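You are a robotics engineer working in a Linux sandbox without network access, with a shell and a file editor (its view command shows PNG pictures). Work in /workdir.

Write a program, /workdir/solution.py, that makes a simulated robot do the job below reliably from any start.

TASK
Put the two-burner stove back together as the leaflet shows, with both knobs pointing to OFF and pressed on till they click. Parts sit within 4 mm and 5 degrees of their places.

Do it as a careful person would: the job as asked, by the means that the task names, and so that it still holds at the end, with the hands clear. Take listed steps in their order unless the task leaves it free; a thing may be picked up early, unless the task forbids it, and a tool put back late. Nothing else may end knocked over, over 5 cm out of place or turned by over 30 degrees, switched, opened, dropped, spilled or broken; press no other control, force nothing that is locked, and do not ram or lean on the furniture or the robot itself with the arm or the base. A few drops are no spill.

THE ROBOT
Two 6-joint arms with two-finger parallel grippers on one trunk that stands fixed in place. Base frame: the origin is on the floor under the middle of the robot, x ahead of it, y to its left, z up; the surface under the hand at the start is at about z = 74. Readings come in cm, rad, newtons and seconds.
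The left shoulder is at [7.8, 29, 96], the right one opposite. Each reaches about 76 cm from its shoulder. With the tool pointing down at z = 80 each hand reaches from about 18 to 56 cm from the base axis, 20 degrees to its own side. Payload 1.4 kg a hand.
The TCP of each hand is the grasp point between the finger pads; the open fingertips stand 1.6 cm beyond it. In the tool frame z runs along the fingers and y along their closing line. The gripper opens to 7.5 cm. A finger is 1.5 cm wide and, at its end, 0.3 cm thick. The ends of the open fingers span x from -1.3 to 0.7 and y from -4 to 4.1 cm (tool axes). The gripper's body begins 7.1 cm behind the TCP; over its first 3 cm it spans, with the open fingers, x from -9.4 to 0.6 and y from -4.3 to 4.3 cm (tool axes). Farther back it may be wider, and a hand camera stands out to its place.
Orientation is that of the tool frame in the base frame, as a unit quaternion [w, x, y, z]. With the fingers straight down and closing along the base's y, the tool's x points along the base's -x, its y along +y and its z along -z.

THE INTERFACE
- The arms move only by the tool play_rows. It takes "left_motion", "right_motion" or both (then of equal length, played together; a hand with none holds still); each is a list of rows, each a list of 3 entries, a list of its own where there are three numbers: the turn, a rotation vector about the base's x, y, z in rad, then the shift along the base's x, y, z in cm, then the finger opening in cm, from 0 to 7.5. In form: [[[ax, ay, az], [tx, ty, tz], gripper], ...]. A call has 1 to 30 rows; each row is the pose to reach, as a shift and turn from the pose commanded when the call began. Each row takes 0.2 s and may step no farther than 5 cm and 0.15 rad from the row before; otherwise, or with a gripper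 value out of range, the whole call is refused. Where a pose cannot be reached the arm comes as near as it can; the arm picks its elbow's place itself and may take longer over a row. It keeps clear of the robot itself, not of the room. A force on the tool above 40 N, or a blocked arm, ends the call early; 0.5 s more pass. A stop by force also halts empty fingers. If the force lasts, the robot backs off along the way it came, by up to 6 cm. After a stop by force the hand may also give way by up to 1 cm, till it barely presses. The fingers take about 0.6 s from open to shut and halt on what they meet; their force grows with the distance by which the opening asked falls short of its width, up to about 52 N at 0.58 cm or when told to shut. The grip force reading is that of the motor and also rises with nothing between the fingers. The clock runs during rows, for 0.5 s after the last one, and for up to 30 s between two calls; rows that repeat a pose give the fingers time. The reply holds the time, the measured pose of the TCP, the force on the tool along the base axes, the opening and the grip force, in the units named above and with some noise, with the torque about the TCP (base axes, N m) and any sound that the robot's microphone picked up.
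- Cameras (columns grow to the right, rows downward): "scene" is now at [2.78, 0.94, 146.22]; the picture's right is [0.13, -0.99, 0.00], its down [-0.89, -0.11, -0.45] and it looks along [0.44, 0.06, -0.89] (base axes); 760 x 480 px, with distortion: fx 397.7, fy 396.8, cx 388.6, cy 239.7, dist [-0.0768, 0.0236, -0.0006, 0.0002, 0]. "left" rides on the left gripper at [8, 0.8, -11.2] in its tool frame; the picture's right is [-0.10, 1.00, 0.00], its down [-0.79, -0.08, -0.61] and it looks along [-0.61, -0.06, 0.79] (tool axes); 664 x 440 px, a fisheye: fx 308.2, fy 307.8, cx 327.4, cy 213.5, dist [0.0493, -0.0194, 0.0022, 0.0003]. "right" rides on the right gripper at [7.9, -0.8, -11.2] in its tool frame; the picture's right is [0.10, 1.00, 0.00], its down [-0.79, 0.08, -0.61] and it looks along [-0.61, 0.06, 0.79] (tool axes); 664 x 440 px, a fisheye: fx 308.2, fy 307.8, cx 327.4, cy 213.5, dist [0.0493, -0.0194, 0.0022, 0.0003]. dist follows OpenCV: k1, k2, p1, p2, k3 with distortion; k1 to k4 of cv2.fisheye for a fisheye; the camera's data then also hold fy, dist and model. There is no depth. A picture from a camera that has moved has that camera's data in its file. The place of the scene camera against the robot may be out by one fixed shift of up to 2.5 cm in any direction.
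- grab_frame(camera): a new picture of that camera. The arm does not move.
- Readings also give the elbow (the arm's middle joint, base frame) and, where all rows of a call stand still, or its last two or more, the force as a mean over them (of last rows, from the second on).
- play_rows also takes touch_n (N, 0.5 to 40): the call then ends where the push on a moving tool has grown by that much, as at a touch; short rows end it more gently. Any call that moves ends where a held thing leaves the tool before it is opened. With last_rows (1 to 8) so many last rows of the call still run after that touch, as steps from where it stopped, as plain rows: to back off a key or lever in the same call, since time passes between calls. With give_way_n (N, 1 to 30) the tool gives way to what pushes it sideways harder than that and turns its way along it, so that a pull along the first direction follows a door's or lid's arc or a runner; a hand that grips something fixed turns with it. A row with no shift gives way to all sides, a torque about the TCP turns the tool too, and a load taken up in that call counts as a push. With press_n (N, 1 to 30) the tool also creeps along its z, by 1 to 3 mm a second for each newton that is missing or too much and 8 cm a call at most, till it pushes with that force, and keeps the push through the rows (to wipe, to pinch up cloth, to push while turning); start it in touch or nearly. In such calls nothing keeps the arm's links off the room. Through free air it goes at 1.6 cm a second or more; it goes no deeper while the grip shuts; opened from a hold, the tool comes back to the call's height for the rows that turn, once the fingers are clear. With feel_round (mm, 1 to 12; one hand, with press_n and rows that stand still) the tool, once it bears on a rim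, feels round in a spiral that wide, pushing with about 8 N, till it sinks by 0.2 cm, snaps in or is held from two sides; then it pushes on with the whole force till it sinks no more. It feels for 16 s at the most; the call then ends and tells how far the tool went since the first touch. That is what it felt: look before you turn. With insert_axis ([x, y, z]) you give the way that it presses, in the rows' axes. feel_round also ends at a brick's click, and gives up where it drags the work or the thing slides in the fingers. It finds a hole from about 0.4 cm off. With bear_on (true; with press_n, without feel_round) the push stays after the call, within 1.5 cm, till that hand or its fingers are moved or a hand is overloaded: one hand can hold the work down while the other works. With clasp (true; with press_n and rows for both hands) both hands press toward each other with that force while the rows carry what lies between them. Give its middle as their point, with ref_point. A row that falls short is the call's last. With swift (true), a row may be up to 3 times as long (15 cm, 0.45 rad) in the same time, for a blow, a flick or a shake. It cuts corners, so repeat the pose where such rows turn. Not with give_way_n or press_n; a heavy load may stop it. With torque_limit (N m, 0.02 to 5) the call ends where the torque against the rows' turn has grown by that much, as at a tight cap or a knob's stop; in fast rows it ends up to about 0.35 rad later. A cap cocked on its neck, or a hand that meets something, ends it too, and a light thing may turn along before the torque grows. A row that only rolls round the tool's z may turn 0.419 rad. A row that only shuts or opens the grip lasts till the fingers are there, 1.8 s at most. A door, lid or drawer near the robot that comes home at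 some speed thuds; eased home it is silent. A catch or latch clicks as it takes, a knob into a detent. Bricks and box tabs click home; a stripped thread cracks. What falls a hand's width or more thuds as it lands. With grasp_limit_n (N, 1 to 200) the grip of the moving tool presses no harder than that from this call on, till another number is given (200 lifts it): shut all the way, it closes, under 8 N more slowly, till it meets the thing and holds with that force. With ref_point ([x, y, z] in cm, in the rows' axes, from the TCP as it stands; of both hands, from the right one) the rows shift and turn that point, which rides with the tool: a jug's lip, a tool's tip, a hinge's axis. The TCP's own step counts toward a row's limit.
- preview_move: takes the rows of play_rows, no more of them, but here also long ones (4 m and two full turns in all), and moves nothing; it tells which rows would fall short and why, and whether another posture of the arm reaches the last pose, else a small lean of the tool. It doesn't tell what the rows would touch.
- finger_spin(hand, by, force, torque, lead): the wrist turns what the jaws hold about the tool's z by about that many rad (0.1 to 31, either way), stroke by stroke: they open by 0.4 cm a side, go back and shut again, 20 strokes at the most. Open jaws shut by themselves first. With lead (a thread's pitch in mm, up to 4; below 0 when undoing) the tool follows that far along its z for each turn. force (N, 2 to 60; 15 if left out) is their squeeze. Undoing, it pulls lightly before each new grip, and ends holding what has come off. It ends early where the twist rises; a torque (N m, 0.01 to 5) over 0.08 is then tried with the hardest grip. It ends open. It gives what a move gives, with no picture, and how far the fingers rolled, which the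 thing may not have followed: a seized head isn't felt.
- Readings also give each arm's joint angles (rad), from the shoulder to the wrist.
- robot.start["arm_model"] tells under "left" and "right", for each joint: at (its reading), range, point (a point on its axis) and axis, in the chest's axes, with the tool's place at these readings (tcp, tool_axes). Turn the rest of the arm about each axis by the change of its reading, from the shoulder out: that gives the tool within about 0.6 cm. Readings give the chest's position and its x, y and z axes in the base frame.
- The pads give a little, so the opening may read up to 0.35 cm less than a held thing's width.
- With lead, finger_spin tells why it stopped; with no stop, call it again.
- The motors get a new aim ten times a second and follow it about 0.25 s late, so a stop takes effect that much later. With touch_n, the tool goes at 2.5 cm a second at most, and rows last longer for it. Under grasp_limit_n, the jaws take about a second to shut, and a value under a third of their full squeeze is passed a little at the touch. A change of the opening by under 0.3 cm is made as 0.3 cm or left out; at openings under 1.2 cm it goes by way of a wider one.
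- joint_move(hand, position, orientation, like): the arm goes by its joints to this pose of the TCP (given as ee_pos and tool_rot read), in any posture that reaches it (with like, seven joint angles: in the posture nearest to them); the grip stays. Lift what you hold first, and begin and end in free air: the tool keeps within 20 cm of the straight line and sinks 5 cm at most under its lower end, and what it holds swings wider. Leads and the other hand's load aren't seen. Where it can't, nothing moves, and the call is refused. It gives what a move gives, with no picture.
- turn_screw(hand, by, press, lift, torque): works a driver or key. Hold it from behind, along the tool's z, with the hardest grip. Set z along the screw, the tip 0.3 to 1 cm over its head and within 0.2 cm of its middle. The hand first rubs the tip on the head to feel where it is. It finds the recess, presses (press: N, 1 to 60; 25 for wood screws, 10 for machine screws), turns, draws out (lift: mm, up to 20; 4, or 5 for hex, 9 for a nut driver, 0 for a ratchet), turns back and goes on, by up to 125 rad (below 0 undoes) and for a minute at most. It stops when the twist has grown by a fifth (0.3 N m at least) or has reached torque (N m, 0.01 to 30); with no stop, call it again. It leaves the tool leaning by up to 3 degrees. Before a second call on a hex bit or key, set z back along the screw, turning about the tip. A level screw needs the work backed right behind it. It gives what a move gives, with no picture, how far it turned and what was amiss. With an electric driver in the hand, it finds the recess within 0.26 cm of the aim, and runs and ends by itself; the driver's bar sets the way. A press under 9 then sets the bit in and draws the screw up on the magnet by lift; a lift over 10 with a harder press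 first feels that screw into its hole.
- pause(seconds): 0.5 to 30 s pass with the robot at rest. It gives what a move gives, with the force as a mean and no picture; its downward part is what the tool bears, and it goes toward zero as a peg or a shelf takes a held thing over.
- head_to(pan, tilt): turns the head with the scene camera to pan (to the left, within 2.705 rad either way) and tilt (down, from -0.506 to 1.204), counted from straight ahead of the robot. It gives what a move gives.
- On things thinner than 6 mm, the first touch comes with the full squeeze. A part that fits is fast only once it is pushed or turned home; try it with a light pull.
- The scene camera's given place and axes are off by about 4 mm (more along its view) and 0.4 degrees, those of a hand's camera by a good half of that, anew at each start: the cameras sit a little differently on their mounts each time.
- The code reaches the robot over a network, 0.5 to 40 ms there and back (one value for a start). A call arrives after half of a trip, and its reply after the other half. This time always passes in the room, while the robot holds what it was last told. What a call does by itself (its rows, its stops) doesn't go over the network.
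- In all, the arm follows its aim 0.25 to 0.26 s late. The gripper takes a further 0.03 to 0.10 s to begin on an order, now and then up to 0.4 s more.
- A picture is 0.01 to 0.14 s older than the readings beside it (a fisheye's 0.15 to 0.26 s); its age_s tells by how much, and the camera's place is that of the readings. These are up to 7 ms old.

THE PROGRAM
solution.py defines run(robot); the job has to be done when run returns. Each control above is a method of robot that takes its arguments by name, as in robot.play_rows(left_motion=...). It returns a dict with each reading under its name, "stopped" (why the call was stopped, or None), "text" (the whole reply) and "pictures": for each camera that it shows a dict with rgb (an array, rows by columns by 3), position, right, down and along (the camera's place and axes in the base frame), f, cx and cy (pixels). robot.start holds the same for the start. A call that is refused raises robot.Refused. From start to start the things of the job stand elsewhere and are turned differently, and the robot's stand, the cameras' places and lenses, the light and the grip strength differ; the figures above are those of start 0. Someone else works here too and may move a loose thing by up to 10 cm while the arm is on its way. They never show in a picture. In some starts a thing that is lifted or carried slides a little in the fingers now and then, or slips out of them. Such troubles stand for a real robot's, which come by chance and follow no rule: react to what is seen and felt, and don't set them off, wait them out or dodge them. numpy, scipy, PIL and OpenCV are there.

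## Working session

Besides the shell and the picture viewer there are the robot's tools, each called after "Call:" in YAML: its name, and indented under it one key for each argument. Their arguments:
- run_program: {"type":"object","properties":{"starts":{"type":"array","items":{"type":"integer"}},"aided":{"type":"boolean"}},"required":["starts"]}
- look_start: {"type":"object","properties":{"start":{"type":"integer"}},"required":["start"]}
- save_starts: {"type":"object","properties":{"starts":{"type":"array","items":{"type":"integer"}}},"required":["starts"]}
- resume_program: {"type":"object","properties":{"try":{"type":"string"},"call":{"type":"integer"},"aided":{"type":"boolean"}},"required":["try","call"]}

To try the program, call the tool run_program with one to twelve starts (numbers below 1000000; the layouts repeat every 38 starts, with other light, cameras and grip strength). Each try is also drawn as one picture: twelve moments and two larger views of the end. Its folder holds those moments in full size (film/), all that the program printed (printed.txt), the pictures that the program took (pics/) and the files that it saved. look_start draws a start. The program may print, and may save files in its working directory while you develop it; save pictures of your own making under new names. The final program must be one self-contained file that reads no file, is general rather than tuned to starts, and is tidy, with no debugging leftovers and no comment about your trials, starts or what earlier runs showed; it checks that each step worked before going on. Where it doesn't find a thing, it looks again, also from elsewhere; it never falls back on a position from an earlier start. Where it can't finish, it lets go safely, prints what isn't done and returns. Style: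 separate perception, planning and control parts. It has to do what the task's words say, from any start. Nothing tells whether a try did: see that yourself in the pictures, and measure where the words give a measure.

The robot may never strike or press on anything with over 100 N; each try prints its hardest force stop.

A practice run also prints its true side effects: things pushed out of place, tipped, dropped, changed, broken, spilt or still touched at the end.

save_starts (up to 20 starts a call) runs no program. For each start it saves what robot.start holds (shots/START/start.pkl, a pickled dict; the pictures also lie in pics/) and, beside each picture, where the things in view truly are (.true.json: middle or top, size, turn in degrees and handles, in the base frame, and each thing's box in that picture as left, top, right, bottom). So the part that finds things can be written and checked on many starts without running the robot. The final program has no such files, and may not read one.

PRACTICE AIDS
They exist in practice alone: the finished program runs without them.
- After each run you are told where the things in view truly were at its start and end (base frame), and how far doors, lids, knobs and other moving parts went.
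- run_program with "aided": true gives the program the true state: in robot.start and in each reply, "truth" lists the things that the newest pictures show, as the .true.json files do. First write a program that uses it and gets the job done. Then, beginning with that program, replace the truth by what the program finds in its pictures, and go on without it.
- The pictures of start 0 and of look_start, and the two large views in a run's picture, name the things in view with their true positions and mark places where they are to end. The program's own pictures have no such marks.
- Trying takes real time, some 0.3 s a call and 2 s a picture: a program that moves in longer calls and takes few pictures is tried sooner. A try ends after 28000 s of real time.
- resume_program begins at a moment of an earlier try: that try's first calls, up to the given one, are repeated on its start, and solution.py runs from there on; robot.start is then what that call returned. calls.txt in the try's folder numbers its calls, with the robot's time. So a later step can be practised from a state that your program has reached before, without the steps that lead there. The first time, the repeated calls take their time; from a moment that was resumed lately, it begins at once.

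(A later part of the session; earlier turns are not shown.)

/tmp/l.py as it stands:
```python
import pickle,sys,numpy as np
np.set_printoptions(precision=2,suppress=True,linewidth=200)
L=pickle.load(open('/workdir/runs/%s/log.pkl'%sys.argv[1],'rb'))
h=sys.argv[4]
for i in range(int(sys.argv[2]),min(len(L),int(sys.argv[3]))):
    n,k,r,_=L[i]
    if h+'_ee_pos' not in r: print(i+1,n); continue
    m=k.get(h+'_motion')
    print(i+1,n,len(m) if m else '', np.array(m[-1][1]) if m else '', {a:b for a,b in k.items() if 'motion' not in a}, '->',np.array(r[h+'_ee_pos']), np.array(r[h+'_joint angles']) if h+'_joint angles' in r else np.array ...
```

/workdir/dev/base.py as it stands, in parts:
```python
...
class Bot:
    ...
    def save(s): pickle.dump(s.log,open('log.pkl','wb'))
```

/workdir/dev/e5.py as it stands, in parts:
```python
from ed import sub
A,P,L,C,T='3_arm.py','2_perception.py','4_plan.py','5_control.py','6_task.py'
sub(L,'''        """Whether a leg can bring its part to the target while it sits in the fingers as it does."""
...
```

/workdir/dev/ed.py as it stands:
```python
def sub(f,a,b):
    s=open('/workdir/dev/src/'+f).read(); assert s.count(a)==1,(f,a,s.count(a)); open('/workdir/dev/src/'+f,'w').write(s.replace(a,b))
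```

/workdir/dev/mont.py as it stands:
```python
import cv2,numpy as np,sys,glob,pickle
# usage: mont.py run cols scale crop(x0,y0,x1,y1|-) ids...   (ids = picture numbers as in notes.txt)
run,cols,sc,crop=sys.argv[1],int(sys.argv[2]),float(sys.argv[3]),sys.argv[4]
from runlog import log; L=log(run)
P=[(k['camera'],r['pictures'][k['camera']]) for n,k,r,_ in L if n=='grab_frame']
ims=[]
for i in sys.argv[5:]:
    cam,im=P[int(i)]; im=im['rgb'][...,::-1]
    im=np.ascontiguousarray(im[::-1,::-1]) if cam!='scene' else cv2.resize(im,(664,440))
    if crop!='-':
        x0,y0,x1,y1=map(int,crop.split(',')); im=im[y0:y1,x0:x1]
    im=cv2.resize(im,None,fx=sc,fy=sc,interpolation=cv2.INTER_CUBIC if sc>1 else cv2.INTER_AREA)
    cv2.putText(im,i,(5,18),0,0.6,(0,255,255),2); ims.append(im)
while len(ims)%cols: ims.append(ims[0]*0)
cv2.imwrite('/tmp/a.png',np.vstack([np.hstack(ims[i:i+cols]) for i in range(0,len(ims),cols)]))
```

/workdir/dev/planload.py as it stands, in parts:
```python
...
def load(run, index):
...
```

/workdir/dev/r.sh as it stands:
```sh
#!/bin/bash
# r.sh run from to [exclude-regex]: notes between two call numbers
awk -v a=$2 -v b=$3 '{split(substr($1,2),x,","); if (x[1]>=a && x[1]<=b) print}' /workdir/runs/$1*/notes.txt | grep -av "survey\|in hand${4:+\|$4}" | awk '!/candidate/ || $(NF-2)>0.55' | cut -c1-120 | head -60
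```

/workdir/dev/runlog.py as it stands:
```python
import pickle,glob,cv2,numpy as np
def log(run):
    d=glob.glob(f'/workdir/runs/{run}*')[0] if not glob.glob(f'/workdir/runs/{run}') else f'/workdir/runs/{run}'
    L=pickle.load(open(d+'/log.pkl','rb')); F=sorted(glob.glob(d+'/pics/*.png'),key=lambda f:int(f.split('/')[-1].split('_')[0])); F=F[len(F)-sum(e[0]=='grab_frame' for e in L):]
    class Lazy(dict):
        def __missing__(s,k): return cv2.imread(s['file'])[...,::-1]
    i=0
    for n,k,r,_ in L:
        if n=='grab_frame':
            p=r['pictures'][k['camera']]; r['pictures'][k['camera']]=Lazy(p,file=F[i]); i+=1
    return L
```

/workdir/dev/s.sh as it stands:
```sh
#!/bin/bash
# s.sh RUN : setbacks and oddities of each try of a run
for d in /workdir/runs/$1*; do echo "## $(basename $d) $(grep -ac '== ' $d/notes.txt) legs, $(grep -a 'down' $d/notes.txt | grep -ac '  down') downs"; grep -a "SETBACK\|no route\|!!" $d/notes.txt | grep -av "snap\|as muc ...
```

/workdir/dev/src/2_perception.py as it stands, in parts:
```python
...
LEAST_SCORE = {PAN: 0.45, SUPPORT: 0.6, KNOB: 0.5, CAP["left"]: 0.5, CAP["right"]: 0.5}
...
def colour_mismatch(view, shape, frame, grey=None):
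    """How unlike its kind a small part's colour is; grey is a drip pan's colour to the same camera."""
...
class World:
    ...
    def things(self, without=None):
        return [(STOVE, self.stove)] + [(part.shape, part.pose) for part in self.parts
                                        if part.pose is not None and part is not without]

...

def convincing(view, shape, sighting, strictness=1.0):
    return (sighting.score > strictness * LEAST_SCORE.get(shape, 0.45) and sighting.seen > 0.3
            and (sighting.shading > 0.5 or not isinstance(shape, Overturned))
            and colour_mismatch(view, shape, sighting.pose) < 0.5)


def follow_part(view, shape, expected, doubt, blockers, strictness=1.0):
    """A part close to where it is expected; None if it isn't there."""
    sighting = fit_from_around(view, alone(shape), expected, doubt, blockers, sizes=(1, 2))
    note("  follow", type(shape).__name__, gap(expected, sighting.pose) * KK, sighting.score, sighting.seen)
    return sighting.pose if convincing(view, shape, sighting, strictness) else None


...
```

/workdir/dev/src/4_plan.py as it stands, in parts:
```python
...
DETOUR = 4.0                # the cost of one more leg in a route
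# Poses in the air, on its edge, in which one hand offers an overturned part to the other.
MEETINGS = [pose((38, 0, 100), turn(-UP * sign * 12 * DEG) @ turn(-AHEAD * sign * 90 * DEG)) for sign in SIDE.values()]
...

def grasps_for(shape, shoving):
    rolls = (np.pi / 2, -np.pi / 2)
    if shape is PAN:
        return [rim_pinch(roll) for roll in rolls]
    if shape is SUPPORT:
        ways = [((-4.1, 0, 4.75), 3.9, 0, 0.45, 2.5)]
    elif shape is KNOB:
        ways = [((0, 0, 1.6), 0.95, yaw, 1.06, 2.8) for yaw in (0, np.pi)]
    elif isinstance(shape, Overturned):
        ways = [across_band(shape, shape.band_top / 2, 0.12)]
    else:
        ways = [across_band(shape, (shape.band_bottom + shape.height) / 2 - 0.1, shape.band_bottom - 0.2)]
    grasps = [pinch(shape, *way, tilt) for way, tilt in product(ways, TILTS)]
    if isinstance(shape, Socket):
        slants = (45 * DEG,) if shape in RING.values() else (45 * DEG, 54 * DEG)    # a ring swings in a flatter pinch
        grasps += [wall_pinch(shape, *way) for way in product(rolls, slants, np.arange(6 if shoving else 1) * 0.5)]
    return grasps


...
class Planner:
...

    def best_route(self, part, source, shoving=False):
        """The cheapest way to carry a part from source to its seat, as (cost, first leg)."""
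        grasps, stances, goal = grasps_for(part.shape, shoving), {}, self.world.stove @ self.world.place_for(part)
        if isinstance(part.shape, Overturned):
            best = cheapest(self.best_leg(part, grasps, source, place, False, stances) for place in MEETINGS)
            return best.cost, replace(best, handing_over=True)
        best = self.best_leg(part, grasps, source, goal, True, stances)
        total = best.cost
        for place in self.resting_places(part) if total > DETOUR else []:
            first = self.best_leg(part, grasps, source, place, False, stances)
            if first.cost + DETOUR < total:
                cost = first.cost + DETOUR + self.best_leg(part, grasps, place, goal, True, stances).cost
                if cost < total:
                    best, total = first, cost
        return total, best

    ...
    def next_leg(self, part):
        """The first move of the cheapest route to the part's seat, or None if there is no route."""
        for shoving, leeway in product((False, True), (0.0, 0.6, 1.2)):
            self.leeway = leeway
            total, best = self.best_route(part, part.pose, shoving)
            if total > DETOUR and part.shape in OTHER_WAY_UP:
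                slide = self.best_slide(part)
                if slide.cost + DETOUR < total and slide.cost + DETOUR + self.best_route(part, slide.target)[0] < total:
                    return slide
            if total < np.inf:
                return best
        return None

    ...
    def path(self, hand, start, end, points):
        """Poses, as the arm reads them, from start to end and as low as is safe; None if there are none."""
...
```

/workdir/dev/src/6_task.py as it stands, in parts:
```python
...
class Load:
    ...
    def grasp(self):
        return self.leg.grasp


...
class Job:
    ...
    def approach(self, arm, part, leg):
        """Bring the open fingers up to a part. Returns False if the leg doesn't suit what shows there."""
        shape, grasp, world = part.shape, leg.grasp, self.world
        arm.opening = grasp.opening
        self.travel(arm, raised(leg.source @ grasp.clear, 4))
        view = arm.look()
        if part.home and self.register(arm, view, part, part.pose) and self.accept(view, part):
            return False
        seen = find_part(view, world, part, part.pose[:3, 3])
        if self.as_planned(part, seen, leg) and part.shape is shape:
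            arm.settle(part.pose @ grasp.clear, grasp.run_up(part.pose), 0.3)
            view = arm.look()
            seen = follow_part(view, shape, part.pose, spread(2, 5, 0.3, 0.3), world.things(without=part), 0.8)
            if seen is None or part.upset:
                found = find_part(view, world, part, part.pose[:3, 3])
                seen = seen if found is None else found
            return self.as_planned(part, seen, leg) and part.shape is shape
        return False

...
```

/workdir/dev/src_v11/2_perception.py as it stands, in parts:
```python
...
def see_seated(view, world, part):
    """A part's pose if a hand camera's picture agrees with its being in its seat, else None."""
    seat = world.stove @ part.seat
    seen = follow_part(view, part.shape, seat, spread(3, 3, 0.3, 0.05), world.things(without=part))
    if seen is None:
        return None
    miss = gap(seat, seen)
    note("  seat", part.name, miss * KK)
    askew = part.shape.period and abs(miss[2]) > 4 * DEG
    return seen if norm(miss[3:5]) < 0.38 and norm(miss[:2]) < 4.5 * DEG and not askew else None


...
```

```bash
cd /workdir/dev; for d in /workdir/runs/038_*; do echo "### $d"; grep -a "== \|SETBACK\|grip \|shoved\|T large burner cup \[[78]\|T small flame ring \[[78]\|DONE\|FAILED\|!!\|no route" $d/notes.txt | cut -c1-110 | head -30; done
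```

```text
### /workdir/runs/038_start130
[16,4] == large burner cup right rest cost 7.20 tilt 52.00 w 5.80 0.00 yaws -0.01 44.96
[19,5] == large burner cup right rest cost 12.49 tilt 45.00 w 1.18 0.00 yaws -0.01 -0.04
[26,7] no route for large burner cup [ 81.53 -30.88  74.02]
[29,8] no route for large burner cup [ 81.77 -30.93  73.85]
[32,9] no route for large burner cup [ 81.78 -30.95  73.86]
[35,10] no route for large burner cup [ 81.99 -30.97  73.84]
[38,11] no route for large burner cup [ 81.82 -30.95  73.87]
[41,12] no route for large burner cup [ 81.84 -30.96  73.94]
[44,13] no route for large burner cup [ 81.92 -30.96  73.89]
[47,14] no route for large burner cup [ 81.79 -31.1   73.87]
[50,15] no route for large burner cup [ 82.04 -31.17  73.8 ]
[53,16] no route for large burner cup [ 82.06 -31.11  73.89]
[53,16] FAILED large burner cup
[53,16] == small flame ring right rest cost 6.97 tilt 52.00 w 4.80 0.00 yaws -0.03 44.96
[63,18]   grip width 4.62 4.80
[66,19]       T small flame ring [74.7, -38.4, 76.9] 1
[78,21] DONE small flame ring
### /workdir/runs/038_start244
[16,4] == large burner cup right rest cost 8.21 tilt 52.00 w 5.80 0.00 yaws -0.02 44.88
[19,5] == large burner cup right rest cost 11.95 tilt 45.00 w 1.18 0.00 yaws -0.02 -0.12
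[28,7]   grip width 1.12 1.18
[31,8]       T large burner cup [76.5, -30.8, 76.9] 4
[37,9]    !! play_rows stopped in row 3 (right hand): the held thing left the tool []
[37,9] SETBACK stopped in row 3 (right hand): the held thing left the tool; the commanded pose  0.00
[44,10] == large burner cup left final cost 0.46 tilt 15.00 w 5.80 0.00 yaws -44.97 -30.12
[48,11] == large burner cup left final cost 1.04 tilt 15.00 w 5.80 0.00 yaws -44.97 -30.12
[57,13]   grip width 5.64 5.80
[79,19] DONE large burner cup
[79,19] == small flame ring right rest cost 7.25 tilt 52.00 w 4.80 0.00 yaws -0.01 44.88
[88,21] == small flame ring right rest cost 15.68 tilt 45.00 w 1.44 0.00 yaws -30.01 89.88
[98,23]   grip width 0.00 1.44
[98,23] SETBACK the fingers have missed it 0.00
[105,24]       T small flame ring [77.2, -39.5, 74.8] 0
[105,24] == small flame ring right rest cost 7.93 tilt 52.00 w 4.80 0.00 yaws -0.01 44.88
[109,25] == small flame ring right rest cost 13.07 tilt 45.00 w 1.44 0.00 yaws -0.01 -45.12
[118,27]   grip width 1.45 1.44
[121,28]       T small flame ring [76.9, -39.8, 76.5] 6
[134,30] DONE small flame ring
### /workdir/runs/038_start282
[16,4] == large burner cup right rest cost 10.13 tilt 45.00 w 1.18 0.00 yaws -15.02 104.86
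[19,5] == large burner cup right rest cost 12.56 tilt 52.00 w 5.80 0.00 yaws -0.02 44.86
[26,7] no route for large burner cup [ 83.74 -25.56  74.48]
[30,8] no route for large burner cup [ 83.92 -25.59  74.4 ]
[33,9] no route for large burner cup [ 84.   -25.58  74.37]
[36,10] no route for large burner cup [ 84.06 -25.52  74.4 ]
[39,11] no route for large burner cup [ 84.12 -25.51  74.51]
[42,12] no route for large burner cup [ 83.96 -25.43  74.53]
[45,13] no route for large burner cup [ 83.86 -25.43  74.45]
[48,14] no route for large burner cup [ 84.14 -25.36  74.48]
[51,15] no route for large burner cup [ 84.15 -25.43  74.38]
[54,16] no route for large burner cup [ 83.96 -25.59  74.53]
[54,16] FAILED large burner cup
[54,16] == small flame ring right rest cost 8.30 tilt 52.00 w 4.80 0.00 yaws -0.00 44.86
[66,18]   grip width 4.63 4.80
[69,19]       T small flame ring [74.8, -38.6, 76.8] 1
[81,21] DONE small flame ring
### /workdir/runs/038_start320
[16,4] == large burner cup right rest cost 8.85 tilt 52.00 w 5.80 0.00 yaws -0.05 45.06
[22,6] == large burner cup right rest cost 11.68 tilt 45.00 w 1.18 0.00 yaws -0.05 0.06
[30,8]    !! play_rows stopped in row 5 (right hand): the force on the tool changed by as much as was asked []
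[31,8]   grip width 0.00 1.18
[31,8] SETBACK the fingers have missed it 0.00
[38,9]       T large burner cup [77.5, -30.8, 75.0] 0
[38,9] == large burner cup right rest cost 9.49 tilt 52.00 w 5.80 0.00 yaws -0.05 45.06
[42,10] == large burner cup right rest cost 11.21 tilt 45.00 w 1.18 0.00 yaws -0.05 105.06
[51,12]   grip width 1.09 1.18
[54,13]       T large burner cup [77.4, -30.9, 77.4] 6
[67,15] DONE large burner cup
[67,15] == small flame ring right rest cost 6.93 tilt 52.00 w 4.80 0.00 yaws 0.00 30.06
[77,17]   grip width 4.64 4.80
[80,18]       T small flame ring [74.8, -38.5, 76.8] 1
[92,20] DONE small flame ring
### /workdir/runs/038_start358
[16,4] == large burner cup right rest cost 10.63 tilt 45.00 w 1.18 0.00 yaws -14.95 105.26
[19,5] == large burner cup right rest cost 10.60 tilt 52.00 w 5.80 0.00 yaws 0.05 45.26
[22,6] == large burner cup right rest cost 11.76 tilt 45.00 w 1.18 0.00 yaws 0.05 0.26
[31,8]   grip width 1.10 1.18
[34,9]       T large burner cup [76.7, -30.7, 77.1] 5
[46,11] DONE large burner cup
[46,11] == small flame ring right rest cost 6.63 tilt 52.00 w 4.80 0.00 yaws -0.00 30.26
[53,13] SETBACK it isn't where it was 6.40
[60,14] == small flame ring right rest cost 8.94 tilt 52.00 w 4.80 0.00 yaws -0.01 45.26
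[67,16] SETBACK it isn't where it was 6.40
[74,17] == small flame ring left final cost 2.45 tilt 27.00 w 4.80 0.00 yaws 74.98 -14.74
[77,18] SETBACK it isn't where it was 6.40
[93,22] == small flame ring left slide cost 4.86 tilt 27.00 w 1.30 0.00 yaws -60.32 -60.32
[96,23] SETBACK it isn't where it was 1.32
[108,26] == small flame ring left final cost 6.51 tilt 36.00 w 4.80 0.00 yaws -89.76 -29.74
[112,27] SETBACK it isn't where it was 6.36
[122,29] no route for small flame ring [58.78 27.2  75.1 ]
[128,31] no route for small flame ring [58.89 27.12 74.89]
[131,32] no route for small flame ring [58.38 27.38 75.58]
[134,33] == small flame ring left final cost 6.95 tilt 32.00 w 4.80 0.00 yaws -30.17 15.26
[140,35] no route for small flame ring [58.02 27.95 75.51]
[146,37] == small flame ring left final cost 8.03 tilt 36.00 w 4.80 0.00 yaws -44.85 -59.74
[149,38] no route for small flame ring [58.54 27.68 75.36]
[149,38] FAILED small flame ring
### /workdir/runs/038_start396
[16,4] == large burner cup right rest cost 7.75 tilt 52.00 w 5.80 0.00 yaws -0.02 45.22
[26,6]   grip width 5.59 5.80
[41,9] DONE large burner cup
[41,9] == small flame ring right rest cost 7.34 tilt 52.00 w 4.80 0.00 yaws -0.00 30.22
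[50,11]   grip width 4.62 4.80
[53,12]       T small flame ring [74.8, -38.4, 77.1] 1
[65,14] DONE small flame ring
```

```bash
cd /workdir/dev; for s in 130 282; do ./r.sh 038_start$s 16 26; python /tmp/l.py 038_start$s 17 26 right | cut -c1-170; done; ./r.sh 038_start358 46 67;  python mont.py 038_start130 3 0.7 - 5 6 7; cp /tmp/a.png /tmp/b.png; python mont.py 038_start358 3 0.7 - 12 13 16; python -c "
from PIL import Image
a,b=Image.open('/tmp/a.png'),Image.open('/tmp/b.png'); c=Image.new('RGB',(a.width,a.height+b.height)); c.paste(b,(0,0)); c.paste(a,(0,b.height)); c.save('/tmp/a.png')"
```

```text
[16,4] calibrate right 0.76 [-0.18 -0.07 -0.18  0.09 -0.16 -0.06]
[16,4] == large burner cup right rest cost 7.20 tilt 52.00 w 5.80 0.00 yaws -0.01 44.96
[19,5]   candidate large burner cup Socket [ 76.04 -29.91  73.99] 0.70 1.00 0.99 0.00
[19,5]   seen [ 0.    0.    0.    0.92 -0.56 -0.49]
[19,5] == large burner cup right rest cost 12.49 tilt 45.00 w 1.18 0.00 yaws -0.01 -0.04
[22,6]   candidate large burner cup Socket [ 81.53 -30.88  74.02] 0.71 1.00 1.12 0.00
[22,6]   seen [ 0.    0.    0.    5.49 -0.96  0.03]
[26,7] scene 0.00 0.73 [ 0.07  0.44  0.   -0.03  0.01  0.03]
[26,7] tray left 0.84 1.00 [53.56 42.02 74.27] -4.55
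[26,7] tray right 0.79 1.00 [ 52.57 -45.72  74.31] -1.07
[26,7] no route for large burner cup [ 81.53 -30.88  74.02]
18 pause   {'seconds': 0.5} -> [ 74.62 -30.2   83.49] [-0.    1.23  0.    0.72  0.26  1.56 -0.01] [0.8 0.  0.9] 7.5
19 grab_frame
20 play_rows 24 [-3.06 -0.81 -0.86] {} -> [ 71.67 -30.87  82.25] [ 0.07  1.07  0.    1.15  0.12  1.61 -1.54] [-3.5  0.4 -0.8] 2.0
21 pause   {'seconds': 0.5} -> [ 71.68 -30.87  82.29] [ 0.07  1.07  0.    1.15  0.12  1.61 -1.54] [-1.2 -0.3 -1.1] 2.0
22 grab_frame
23 play_rows 30 [-41.11 -19.    14.81] {} -> [ 30.64 -50.06  97.16] [-0.45  0.14  0.    1.75  1.07  1.89 -0.51] [ 3.7 -0.9  2. ] 2.0
24 play_rows 12 [-17.71   1.89   1.76] {} -> [ 12.98 -48.18  98.98] [-1.2  -0.13  0.    1.91  1.36  1.58 -0.  ] [ 0.9  0.4 -0.4] 2.0
25 head_to   {'pan': 0.0, 'tilt': 1.0} -> [ 12.99 -48.18  98.98] [-1.2  -0.13  0.    1.91  1.36  1.58 -0.  ] [-0.9 -0.4 -0.2] 2.0
26 grab_frame
[16,4] calibrate right 0.78 [-0.07 -0.04 -0.2   0.09 -0.11 -0.06]
[16,4] == large burner cup right rest cost 10.13 tilt 45.00 w 1.18 0.00 yaws -15.02 104.86
[19,5]   candidate large burner cup Socket [ 76.44 -30.75  74.37] 0.74 0.90 0.75 0.00
[19,5]   seen [ 0.    0.    0.    0.12 -0.54 -0.71]
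[19,5] == large burner cup right rest cost 12.56 tilt 52.00 w 5.80 0.00 yaws -0.02 44.86
[22,6]   candidate large burner cup Socket [ 83.74 -25.56  74.48] 0.60 1.00 0.69 0.00
[22,6]   seen [0.   0.   0.   7.29 5.19 0.11]
[26,7] scene 0.00 0.73 [-0.07  0.28  0.01 -0.04  0.    0.05]
[26,7] tray left 0.79 1.00 [54.38 41.44 74.86] -4.59
[26,7] tray right 0.82 1.00 [ 53.7  -46.43  75.03] -1.51
[26,7] no route for large burner cup [ 83.74 -25.56  74.48]
18 pause   {'seconds': 0.5} -> [ 71.55 -28.79  82.89] [-0.01  1.02  0.    1.22  0.1   1.74  1.73] [-4.7 -0.3  0.5] 1.93
19 grab_frame
20 play_rows 28 [ 3.46 -2.16 -0.25] {} -> [ 75.23 -31.13  82.94] [-0.02  1.28  0.    0.66  0.26  1.55 -0.02] [-7.5  0.9  1.3] 7.46
21 pause   {'seconds': 0.5} -> [ 75.23 -31.13  82.94] [-0.02  1.28  0.    0.66  0.26  1.55 -0.02] [-8.1  0.8  1.9] 7.46
22 grab_frame
23 play_rows 30 [-42.38 -19.46  14.44] {} -> [ 32.82 -50.47  97.15] [-0.65  0.01  0.    1.87  0.82  1.57 -0.01] [-1.5  1.2 -0.7] 7.46
24 play_rows 13 [-19.73   2.47   1.85] {} -> [ 12.88 -48.15  99.08] [-1.21 -0.13  0.    1.91  1.36  1.57 -0.01] [-0.5  2.8 -2.2] 7.46
25 head_to   {'pan': 0.0, 'tilt': 1.0} -> [ 12.88 -48.15  99.09] [-1.21 -0.13  0.    1.9   1.36  1.57 -0.01] [-1.   2.1 -1.5] 7.46
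26 grab_frame
[46,11]       T large burner cup [39.9, 9.0, 81.2] 0
[46,11]   stove [-0.11  0.04 -0.05 -0.03 -0.03 -0.05] 0.68 0.44
[46,11]   candidate large burner cup Socket [38.38  9.55 81.21] 0.56 0.96 1.79 0.00
[46,11] DONE large burner cup
[46,11] == small flame ring right rest cost 6.63 tilt 52.00 w 4.80 0.00 yaws -0.00 30.26
[50,12]   candidate small flame ring Socket [ 74.52 -37.89  74.19] 0.75 1.00 1.32 0.00
[50,12]   seen [ 0.    0.    0.    0.6  -0.4  -0.67]
[53,13]   follow Socket [-0.39  0.32  0.    0.2  -0.17  0.12] 0.79 1.00
[53,13]   candidate small flame ring Socket [ 74.82 -38.05  74.3 ] 0.80 1.00 0.50 0.00
[53,13]   candidate small flame ring Socket [ 74.76 -38.06  74.3 ] 0.80 1.00 0.52 0.00
[53,13]   candidate small flame ring Socket [ 79.36 -38.6   73.49] 0.62 1.00 2.73 0.00
[53,13]   candidate small flame ring Socket [ 78.68 -37.34  73.62] 0.58 1.00 3.04 0.00
[53,13]   candidate small flame ring Socket [ 74.79 -38.05  74.3 ] 0.80 1.00 0.51 0.00
[53,13]   candidate small flame ring Socket [ 74.82 -38.05  74.3 ] 0.80 1.00 0.50 0.00
[53,13]   candidate small flame ring Socket [ 74.76 -38.06  74.3 ] 0.80 1.00 0.52 0.00
[53,13]   candidate small flame ring Socket [ 79.31 -38.59  73.5 ] 0.62 1.00 2.76 0.00
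[53,13]   candidate small flame ring Socket [ 66.13 -38.19  76.56] 0.58 0.75 5.48 0.00
[53,13]   candidate small flame ring Socket [ 70.06 -37.65  74.99] 0.45 1.00 4.54 0.00
[53,13] SETBACK it isn't where it was 6.40
[60,14] scene 0.00 0.73 [ 0.06  0.4   0.02 -0.01  0.    0.01]
[60,14] tray left 0.88 1.00 [52.59 41.73 74.84] -4.16
[60,14] tray right 0.76 1.00 [ 52.07 -46.03  74.62] -0.81
[60,14] == small flame ring right rest cost 8.94 tilt 52.00 w 4.80 0.00 yaws -0.01 45.26
[64,15]   candidate small flame ring Socket [ 74.52 -37.84  74.18] 0.75 1.00 1.43 0.00
[64,15]   candidate small flame ring Overturned [ 74.87 -37.83  74.62] 0.38 1.00 0.53 0.30
[64,15]   candidate small flame ring Overturned [ 74.71 -37.83  74.69] 0.37 1.00 0.87 0.28
[64,15]   candidate small flame ring Overturned [ 73.54 -37.89  73.95] 0.30 1.00 2.29 0.38
[64,15]   candidate small flame ring Overturned [ 72.2  -37.84  74.66] 0.29 0.99 6.02 0.37
[64,15]   candidate small flame ring Overturned [ 74.93 -37.83  74.6 ] 0.38 1.00 0.50 0.31
[64,15]   candidate small flame ring Overturned [ 74.72 -37.83  74.69] 0.38 1.00 0.91 0.29
[64,15]   candidate small flame ring Overturned [ 74.66 -37.83  74.71] 0.37 1.00 1.13 0.27
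[64,15]   candidate small flame ring Overturned [ 72.15 -37.86  74.68] 0.30 0.99 6.93 0.36
[64,15]   candidate small flame ring Overturned [ 74.69 -37.83  74.7 ] 0.38 1.00 1.12 0.28
[64,15]   candidate small flame ring Overturned [ 72.19 -37.84  74.66] 0.29 0.99 5.99 0.37
[64,15]   candidate small flame ring Overturned [ 70.27 -37.77  76.34] 0.28 0.98 7.19 0.33
[64,15]   seen [ 0.    0.   -0.    0.59 -0.33 -0.68]
[67,16]   follow Socket [-0.41  0.21 -0.    0.22 -0.18  0.11] 0.79 1.00
[67,16]   candidate small flame ring Socket [ 74.86 -38.02  74.27] 0.81 1.00 0.45 0.00
[67,16]   candidate small flame ring Socket [ 74.77 -38.02  74.28] 0.80 1.00 0.46 0.00
[67,16]   candidate small flame ring Socket [ 79.28 -38.6   73.44] 0.60 1.00 2.51 0.00
[67,16]   candidate small flame ring Socket [ 79.08 -37.21  73.37] 0.54 1.00 2.64 0.00
[67,16]   candidate small flame ring Socket [ 74.86 -38.02  74.27] 0.81 1.00 0.45 0.00
[67,16]   candidate small flame ring Socket [ 74.84 -38.02  74.27] 0.81 1.00 0.46 0.00
[67,16]   candidate small flame ring Socket [ 79.31 -38.61  73.43] 0.60 1.00 2.56 0.00
[67,16]   candidate small flame ring Socket [ 74.76 -38.02  74.29] 0.80 1.00 0.47 0.00
[67,16]   candidate small flame ring Socket [ 70.36 -37.48  75.08] 0.42 1.00 3.30 0.00
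[67,16]   candidate small flame ring Overturned [ 74.84 -38.01  74.82] 0.50 1.00 0.46 0.39
[67,16]   candidate small flame ring Overturned [ 82.14 -38.13  73.27] 0.43 1.00 3.62 0.44
[67,16]   candidate small flame ring Overturned [ 79.51 -37.95  73.72] 0.40 1.00 0.40 0.44
[67,16]   candidate small flame ring Overturned [ 74.98 -38.01  74.8 ] 0.50 1.00 0.57 0.40
[67,16]   candidate small flame ring Overturned [ 74.82 -38.01  74.83] 0.50 1.00 0.46 0.39
[67,16]   candidate small flame ring Overturned [ 81.53 -38.54  73.4 ] 0.42 1.00 7.06 0.53
[67,16]   candidate small flame ring Overturned [ 79.71 -38.52  73.72] 0.45 1.00 7.19 0.51
[67,16]   candidate small flame ring Overturned [ 74.97 -38.01  74.8 ] 0.50 1.00 0.54 0.40
[67,16]   candidate small flame ring Overturned [ 74.79 -38.01  74.83] 0.51 1.00 0.45 0.40
[67,16]   candidate small flame ring Overturned [ 71.55 -38.51  74.81] 0.33 1.00 0.14 0.39
[67,16] SETBACK it isn't where it was 6.40
```

View /tmp/a.png

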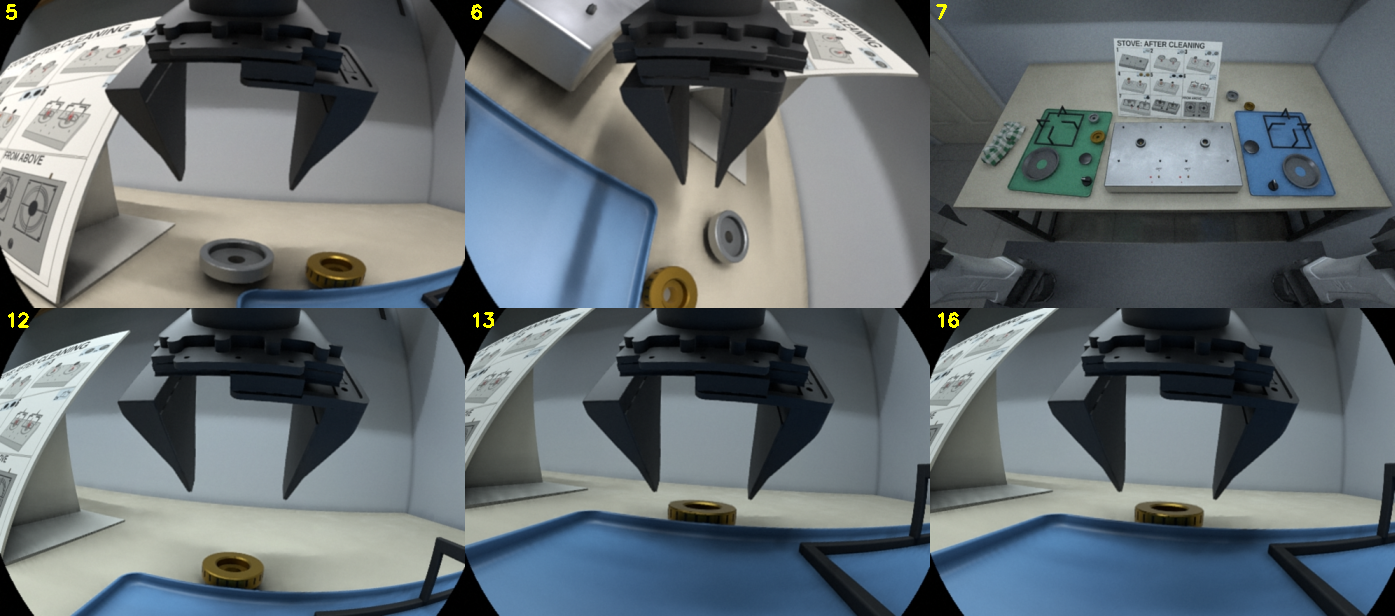

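```bash
cd /workdir/dev; cat > /tmp/e.py <<'EOF'
from ed import sub
sub('4_plan.py', '''def grasps_for(shape, shoving):
''', '''def grasps_for(shape, shoves):
''')
sub('4_plan.py', '''product(rolls, slants, np.arange(6 if shoving else 1) * 0.5)]''', '''product(rolls, slants, shoves)]''')
sub('4_plan.py', '''    def best_route(self, part, source, shoving=False):
''', '''    def best_route(self, part, source, shoves=(0,)):
''')
sub('4_plan.py', '''grasps_for(part.shape, shoving), {}, self.world.stove''', '''grasps_for(part.shape, shoves), {}, self.world.stove''')
sub('4_plan.py', '''        for shoving, leeway in product((False, True), (0.0, 0.6, 1.2)):
            self.leeway = leeway
            total, best = self.best_route(part, part.pose, shoving)
''', '''        for leeway, shoves in RESORTS:
            self.leeway = leeway
            total, best = self.best_route(part, part.pose, shoves)
''')
sub('4_plan.py', '''# Poses in the air, on its edge''', '''# In the order of trial: how much of the usual margins a plan gives up, and the shoves that a wall pinch may need.
RESORTS = [(0.0, (0,)), (0.6, ()), (1.2, ())] + [(leeway, np.arange(6) * 0.5) for leeway in (0.0, 0.6, 1.2)]
# Poses in the air, on its edge''')
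sub('2_perception.py', '''def convincing(view, shape, sighting, strictness=1.0):
    return (sighting.score > strictness * LEAST_SCORE.get(shape, 0.45) and sighting.seen > 0.3
            and (sighting.shading > 0.5 or not isinstance(shape, Overturned))
            and colour_mismatch(view, shape, sighting.pose) < 0.5)


def follow_part(view, shape, expected, doubt, blockers, strictness=1.0):
''', '''def outline_agrees(shape, sighting, strictness=1.0):
    return (sighting.score > strictness * LEAST_SCORE.get(shape, 0.45) and sighting.seen > 0.3
            and (sighting.shading > 0.5 or not isinstance(shape, Overturned)))


def convincing(view, shape, sighting):
    return outline_agrees(shape, sighting) and colour_mismatch(view, shape, sighting.pose) < 0.5


def follow_part(view, shape, expected, doubt, blockers):
''')
sub('2_perception.py', '''if convincing(view, shape, sighting, strictness) else None''', '''if outline_agrees(shape, sighting, strictness=0.8) else None''')
sub('2_perception.py', '''world.things(without=part), 0.8)
    if seen is None:
''', '''world.things(without=part))
    if seen is None or colour_mismatch(view, part.shape, seen) > 0.5:
''')
sub('6_task.py', '''world.things(without=part), 0.8)''', '''world.things(without=part))''')
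EOF
PYTHONPATH=. python /tmp/e.py; ./build.sh; ./final.sh; awk 'length>120' final.py; rm -rf src_v12; cp -r src src_v12
cat > /tmp/t.py <<'EOF'
import sys,time; sys.path.insert(0,'/workdir/dev')
import numpy as np, sol as m, pickle
from planload import load
import os
runs=[r for r in os.listdir('/workdir/runs') if os.path.exists(f'/workdir/runs/{r}/plans.pkl')]
print(runs)
for r in runs[:3]:
    S=pickle.load(open(f'/workdir/runs/{r}/plans.pkl','rb'))
    for i in range(0,len(S),3):
        pl,p=load(r,i); t=time.time(); l=pl.next_leg(p)
        print(r,p.name,None if l is None else (l.hand,round(l.cost,1),l.grasp.shove),round(time.time()-t,1))
EOF
timeout 100 python /tmp/t.py
```

```text
2049 final.py
['026_start115', '024_start45', '026_start130']
026_start115 left drip pan ('left', np.float64(1.7), 0.0) 0.4
026_start115 large burner cup ('left', np.float64(0.2), 0.0) 0.4
026_start115 small flame ring ('right', np.float64(0.2), 0.0) 0.6
026_start115 large burner cap ('right', np.float64(2.9), 0.0) 1.1
024_start45 left drip pan ('left', np.float64(1.7), 0.0) 0.2
024_start45 large burner cup ('left', np.float64(0.1), 0.0) 0.2
024_start45 small burner cup ('left', np.float64(7.1), 0.0) 2.7
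026_start130 left drip pan ('left', np.float64(1.7), 0.0) 0.2
026_start130 large burner cup ('right', np.float64(12.2), np.float64(1.5)) 9.5
026_start130 small burner cup ('right', np.float64(1.7), 0.0) 1.2
026_start130 small flame ring ('right', np.float64(8.3), 0.0) 10.3
026_start130 small flame ring ('right', np.float64(15.4), np.float64(2.0)) 12.6
026_start130 small flame ring ('right', np.float64(8.3), 0.0) 7.9
026_start130 small flame ring ('right', np.float64(8.2), 0.0) 7.5
```

Call:
run_program:
  starts: [232,233,358,240]
  aided: true

```text
start 232: the program ran to its end; ended at 760 s after 453 calls; force stops 0; side effects: none; picture: runs/039_start232/film.png
truly, at the start (base frame, cm): two-burner stove middle [44.5, -3.0, 77.7], turned -90.0 degrees; drip pan middle [36.9, 46.1, 75.0], turned -88.0 degrees; large burner cup middle [74.8, -33.4, 75.0], turned 131.0 degrees; large flame ring middle [50.2, 29.8, 75.2], turned -24.0 degrees; large burner cap middle [43.2, -35.1, 75.0], turned -90.0 degrees; pan support middle [55.7, 46.4, 77.0], turned -88.0 degrees; drip pan middle [35.3, -53.5, 75.0], turned 57.0 degrees; small burner cup middle [62.5, 33.4, 75.4], turned -15.0 degrees; small flame ring middle [52.2, -31.5, 75.3], turned -33.0 degrees; small burner cap middle [39.8, 34.7, 75.0], turned -92.0 degrees; pan support middle [57.0, -50.8, 77.0], turned -90.0 degrees; stove knob middle [32.6, 32.5, 75.5], turned 32.0 degrees; stove knob middle [36.3, -36.2, 75.5], turned 71.0 degrees; green stove tray middle [46.9, 40.9, 74.6], turned -88.0 degrees; blue stove tray middle [48.0, -45.5, 74.6], turned -90.0 degrees; roti cloth middle [50.6, 68.1, 75.3], its own corners [[43.0, 68.6, 74.1], [50.6, 72.8, 74.1], [63.2, 73.2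, 74.1], [51.9, 63.0, 74.1]], 30% lying open
truly, at the end (base frame, cm): two-burner stove middle [44.5, -3.0, 77.7], turned -90.0 degrees; drip pan middle [46.8, 8.9, 80.8], turned -146.0 degrees; large burner cup middle [46.9, 9.1, 81.5], turned -99.0 degrees; large flame ring middle [46.8, 9.1, 82.7], turned -87.0 degrees; large burner cap middle [46.8, 9.1, 83.6], turned -76.0 degrees; pan support middle [46.9, 9.0, 82.8], turned -90.0 degrees; drip pan middle [46.9, -15.0, 80.8], turned 102.0 degrees; small burner cup middle [46.9, -15.0, 81.5], turned -75.0 degrees; small flame ring middle [46.8, -15.0, 82.7], turned 72.0 degrees; small burner cap middle [46.8, -15.0, 83.6], turned -151.0 degrees; pan support middle [46.8, -15.0, 82.8], turned -90.0 degrees; stove knob middle [33.3, 2.0, 81.5], turned -90.0 degrees; stove knob middle [33.3, -8.0, 81.5], turned -90.0 degrees; green stove tray middle [46.9, 40.9, 74.6], turned -88.0 degrees; blue stove tray middle [48.0, -45.5, 74.6], turned -90.0 degrees

start 233: the program ran to its end; ended at 788 s after 460 calls; force stops 0; side effects: none; picture: runs/039_start233/film.png
truly, at the start (base frame, cm): two-burner stove middle [45.3, 7.9, 77.7], turned -91.0 degrees; drip pan middle [40.1, 57.5, 75.0], turned -92.0 degrees; large burner cup middle [65.3, -23.0, 75.4], turned 17.0 degrees; large flame ring middle [53.8, 41.2, 75.2], turned -92.0 degrees; large burner cap middle [44.9, -24.7, 75.0], turned -88.0 degrees; pan support middle [58.9, 56.7, 77.0], turned -92.0 degrees; drip pan middle [37.2, -40.0, 75.0], turned -94.0 degrees; small burner cup middle [64.1, 43.8, 75.4], turned 11.0 degrees; small flame ring middle [52.4, -25.0, 75.2], turned -94.0 degrees; small burner cap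 middle [42.4, 46.0, 75.0], turned 90.0 degrees; pan support middle [56.0, -41.0, 77.0], turned -94.0 degrees; stove knob middle [33.2, 43.4, 75.5], turned -91.0 degrees; stove knob middle [35.2, -28.6, 75.5], turned -113.0 degrees; blue stove tray middle [47.4, -35.1, 74.6], turned -94.0 degrees; green stove tray middle [49.7, 51.7, 74.6], turned -92.0 degrees
truly, at the end (base frame, cm): two-burner stove middle [45.3, 7.9, 77.7], turned -91.0 degrees; drip pan middle [47.7, 19.8, 80.8], turned -138.0 degrees; large burner cup middle [47.7, 19.8, 81.5], turned 89.0 degrees; large flame ring middle [47.7, 19.7, 82.7], turned -137.0 degrees; large burner cap middle [47.6, 19.7, 83.6], turned -14.0 degrees; pan support middle [47.7, 19.8, 82.8], turned -91.0 degrees; drip pan middle [47.3, -4.2, 80.8], turned -49.0 degrees; small burner cup middle [47.4, -4.2, 81.5], turned -64.0 degrees; small flame ring middle [47.5, -4.1, 82.7], turned -65.0 degrees; small burner cap middle [47.4, -4.1, 83.6], turned 30.0 degrees; pan support middle [47.5, -4.1, 82.8], turned 0.0 degrees; stove knob middle [34.1, 13.0, 81.5], turned -91.0 degrees; stove knob middle [34.0, 3.0, 81.5], turned -90.0 degrees; blue stove tray middle [47.4, -35.1, 74.6], turned -94.0 degrees; green stove tray middle [49.7, 51.7, 74.6], turned -92.0 degrees

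start 358: the program ran to its end; ended at 1075 s after 583 calls; force stops 0; side effects: none; picture: runs/039_start358/film.png
truly, at the start (base frame, cm): two-burner stove middle [49.5, -3.0, 77.7], turned -90.0 degrees; drip pan middle [46.5, 48.3, 75.0], turned -93.0 degrees; large burner cup middle [76.5, -30.7, 75.0], turned 168.0 degrees; large flame ring middle [58.3, 27.7, 75.3], turned -59.0 degrees; large burner cap middle [53.8, -34.7, 75.0], turned -158.0 degrees; pan support middle [63.5, 45.5, 77.0], turned -95.0 degrees; drip pan middle [43.4, -52.0, 75.0], turned -91.0 degrees; small burner cup middle [68.0, 31.1, 75.4], turned 30.0 degrees; small flame ring middle [75.6, -38.5, 74.8], turned -104.0 degrees; small burner cap middle [48.5, 31.0, 75.0], turned -95.0 degrees; pan support middle [62.2, -52.2, 77.0], turned -91.0 degrees; stove knob middle [39.4, 28.6, 75.5], turned -7.0 degrees; stove knob middle [37.5, -39.5, 75.5], turned -86.0 degrees; green stove tray middle [54.1, 41.0, 74.6], turned -95.0 degrees; blue stove tray middle [53.2, -46.7, 74.6], turned -91.0 degrees; roti cloth middle [55.6, 68.1, 75.3], its own corners [[48.0, 68.6, 74.1], [55.6, 72.8, 74.1], [68.2, 73.2, 74.1], [56.9, 63.1, 74.1]], 30% lying open
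truly, at the end (base frame, cm): two-burner stove middle [49.5, -3.0, 77.7], turned -90.0 degrees; drip pan middle [51.9, 9.0, 80.8], turned -152.0 degrees; large burner cup middle [51.7, 9.1, 81.5], turned -90.0 degrees; large flame ring middle [51.8, 9.1, 82.7], turned -164.0 degrees; large burner cap middle [51.7, 9.1, 83.6], turned -172.0 degrees; pan support middle [51.9, 9.0, 82.8], turned -90.0 degrees; drip pan middle [51.7, -15.1, 80.8], turned -19.0 degrees; small burner cup middle [51.8, -15.0, 81.5], turned -39.0 degrees; small flame ring middle [51.8, -15.0, 82.7], turned -87.0 degrees; small burner cap middle [51.8, -15.1, 83.6], turned -154.0 degrees; pan support middle [51.8, -15.0, 82.8], turned -90.0 degrees; stove knob middle [38.3, 2.0, 81.5], turned -90.0 degrees; stove knob middle [38.3, -8.0, 81.5], turned -90.0 degrees

start 240: the program ran to its end; ended at 783 s after 447 calls; force stops 0; side effects: none; picture: runs/039_start240/film.png
truly, at the start (base frame, cm): two-burner stove middle [39.5, -3.0, 77.7], turned -90.0 degrees; drip pan middle [32.1, 48.5, 75.0], turned -27.0 degrees; large burner cup middle [63.8, -33.8, 75.1], turned -96.0 degrees; large flame ring middle [47.4, 29.1, 75.2], turned -90.0 degrees; large burner cap middle [35.2, -34.5, 75.0], turned 165.0 degrees; pan support middle [52.0, 44.8, 77.0], turned -90.0 degrees; drip pan middle [33.3, -48.3, 75.0], turned 1.0 degrees; small burner cup middle [59.2, 26.8, 75.4], turned -10.0 degrees; small flame ring middle [54.7, -36.4, 75.2], turned 55.0 degrees; small burner cap middle [37.6, 25.3, 75.1], turned -178.0 degrees; pan support middle [52.0, -50.8, 77.0], turned -90.0 degrees; stove knob middle [27.6, 30.4, 75.5], turned 27.0 degrees;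 stove knob middle [27.6, -37.6, 75.5], turned 88.0 degrees; green stove tray middle [43.0, 39.5, 74.6], turned -90.0 degrees; roti cloth middle [45.6, 68.1, 75.3], its own corners [[38.0, 68.6, 74.1], [45.6, 72.8, 74.1], [58.2, 73.2, 74.1], [46.9, 63.1, 74.1]], 30% lying open; blue stove tray middle [43.0, -45.5, 74.6], turned -90.0 degrees
truly, at the end (base frame, cm): two-burner stove middle [39.5, -3.0, 77.7], turned -90.0 degrees; drip pan middle [41.9, 9.0, 80.8], turned -87.0 degrees; large burner cup middle [41.8, 9.1, 81.5], turned -51.0 degrees; large flame ring middle [41.7, 9.2, 82.7], turned -148.0 degrees; large burner cap middle [41.7, 9.1, 83.6], turned -89.0 degrees; pan support middle [41.8, 9.1, 82.8], turned -90.0 degrees; drip pan middle [41.7, -14.9, 80.8], turned 61.0 degrees; small burner cup middle [41.7, -15.0, 81.5], turned -24.0 degrees; small flame ring middle [41.6, -15.0, 82.7], turned 100.0 degrees; small burner cap middle [41.6, -14.9, 83.6], turned -132.0 degrees; pan support middle [41.9, -15.0, 82.8], turned -90.0 degrees; stove knob middle [28.3, 2.0, 81.5], turned -90.0 degrees; stove knob middle [28.3, -8.0, 81.5], turned -90.0 degrees; green stove tray middle [43.0, 39.5, 74.6], turned -90.0 degrees; blue stove tray middle [43.0, -45.5, 74.6], turned -90.0 degrees; roti cloth middle [45.6, 68.1, 75.3], its own corners [[38.0, 68.6, 74.1], [45.6, 72.8, 74.1], [58.2, 73.2, 74.1], [46.9, 63.1, 74.1]], 30% lying open
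```

```bash
cd /workdir/dev; ./s.sh 039; cat /workdir/runs/039_*/printed.txt; cat final_err.py
```

```text
## 039_start232 15 legs, 12 downs
## 039_start233 15 legs, 12 downs
[359,87]    !! play_rows stopped in row 5 (right hand): the held thing left the tool []
[359,87] SETBACK stopped in row 5 (right hand): the held thing left the tool; the commanded pose  0.00
## 039_start240 14 legs, 12 downs
## 039_start358 23 legs, 12 downs
[81,20] SETBACK it has turned too far in the fingers 0.40
import sys,os; sys.path.insert(0,'/workdir/dev')
from data import *
from collections import defaultdict
E=defaultdict(list)
for d in sorted(sum((glob.glob(f'/workdir/runs/{p}_*') for p in sys.argv[1:]),[])):
    if os.path.getsize(d+'/printed.txt')>5: continue
    L=pickle.load(open(d+'/log.pkl','rb'))
    T=[r for n,k,r,_ in L if n=='grab_frame'][-1].get('truth')
    if not T: continue
    S=tpose(next(t for t in T if t['name']=='two-burner stove'))@pose((-.04,0,0))
    for t in T:
        if t['name'] in NAMES:
            p=carried(inv(S),t['centre']); side='left' if p[1]>0 else 'right'
            e=p[:2]-(STOVE.STEM if 'knob' in t['name'] else STOVE.BURNER)[side]
            if norm(e)<1: E[t['name'].split()[-1],side].append(e)
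for k in sorted(E):
    e=np.array(E[k]); print(k,len(e),'mean',e.mean(0),'sd',e.std(0),'max',np.sort(norm(e,axis=1))[-4:])
```

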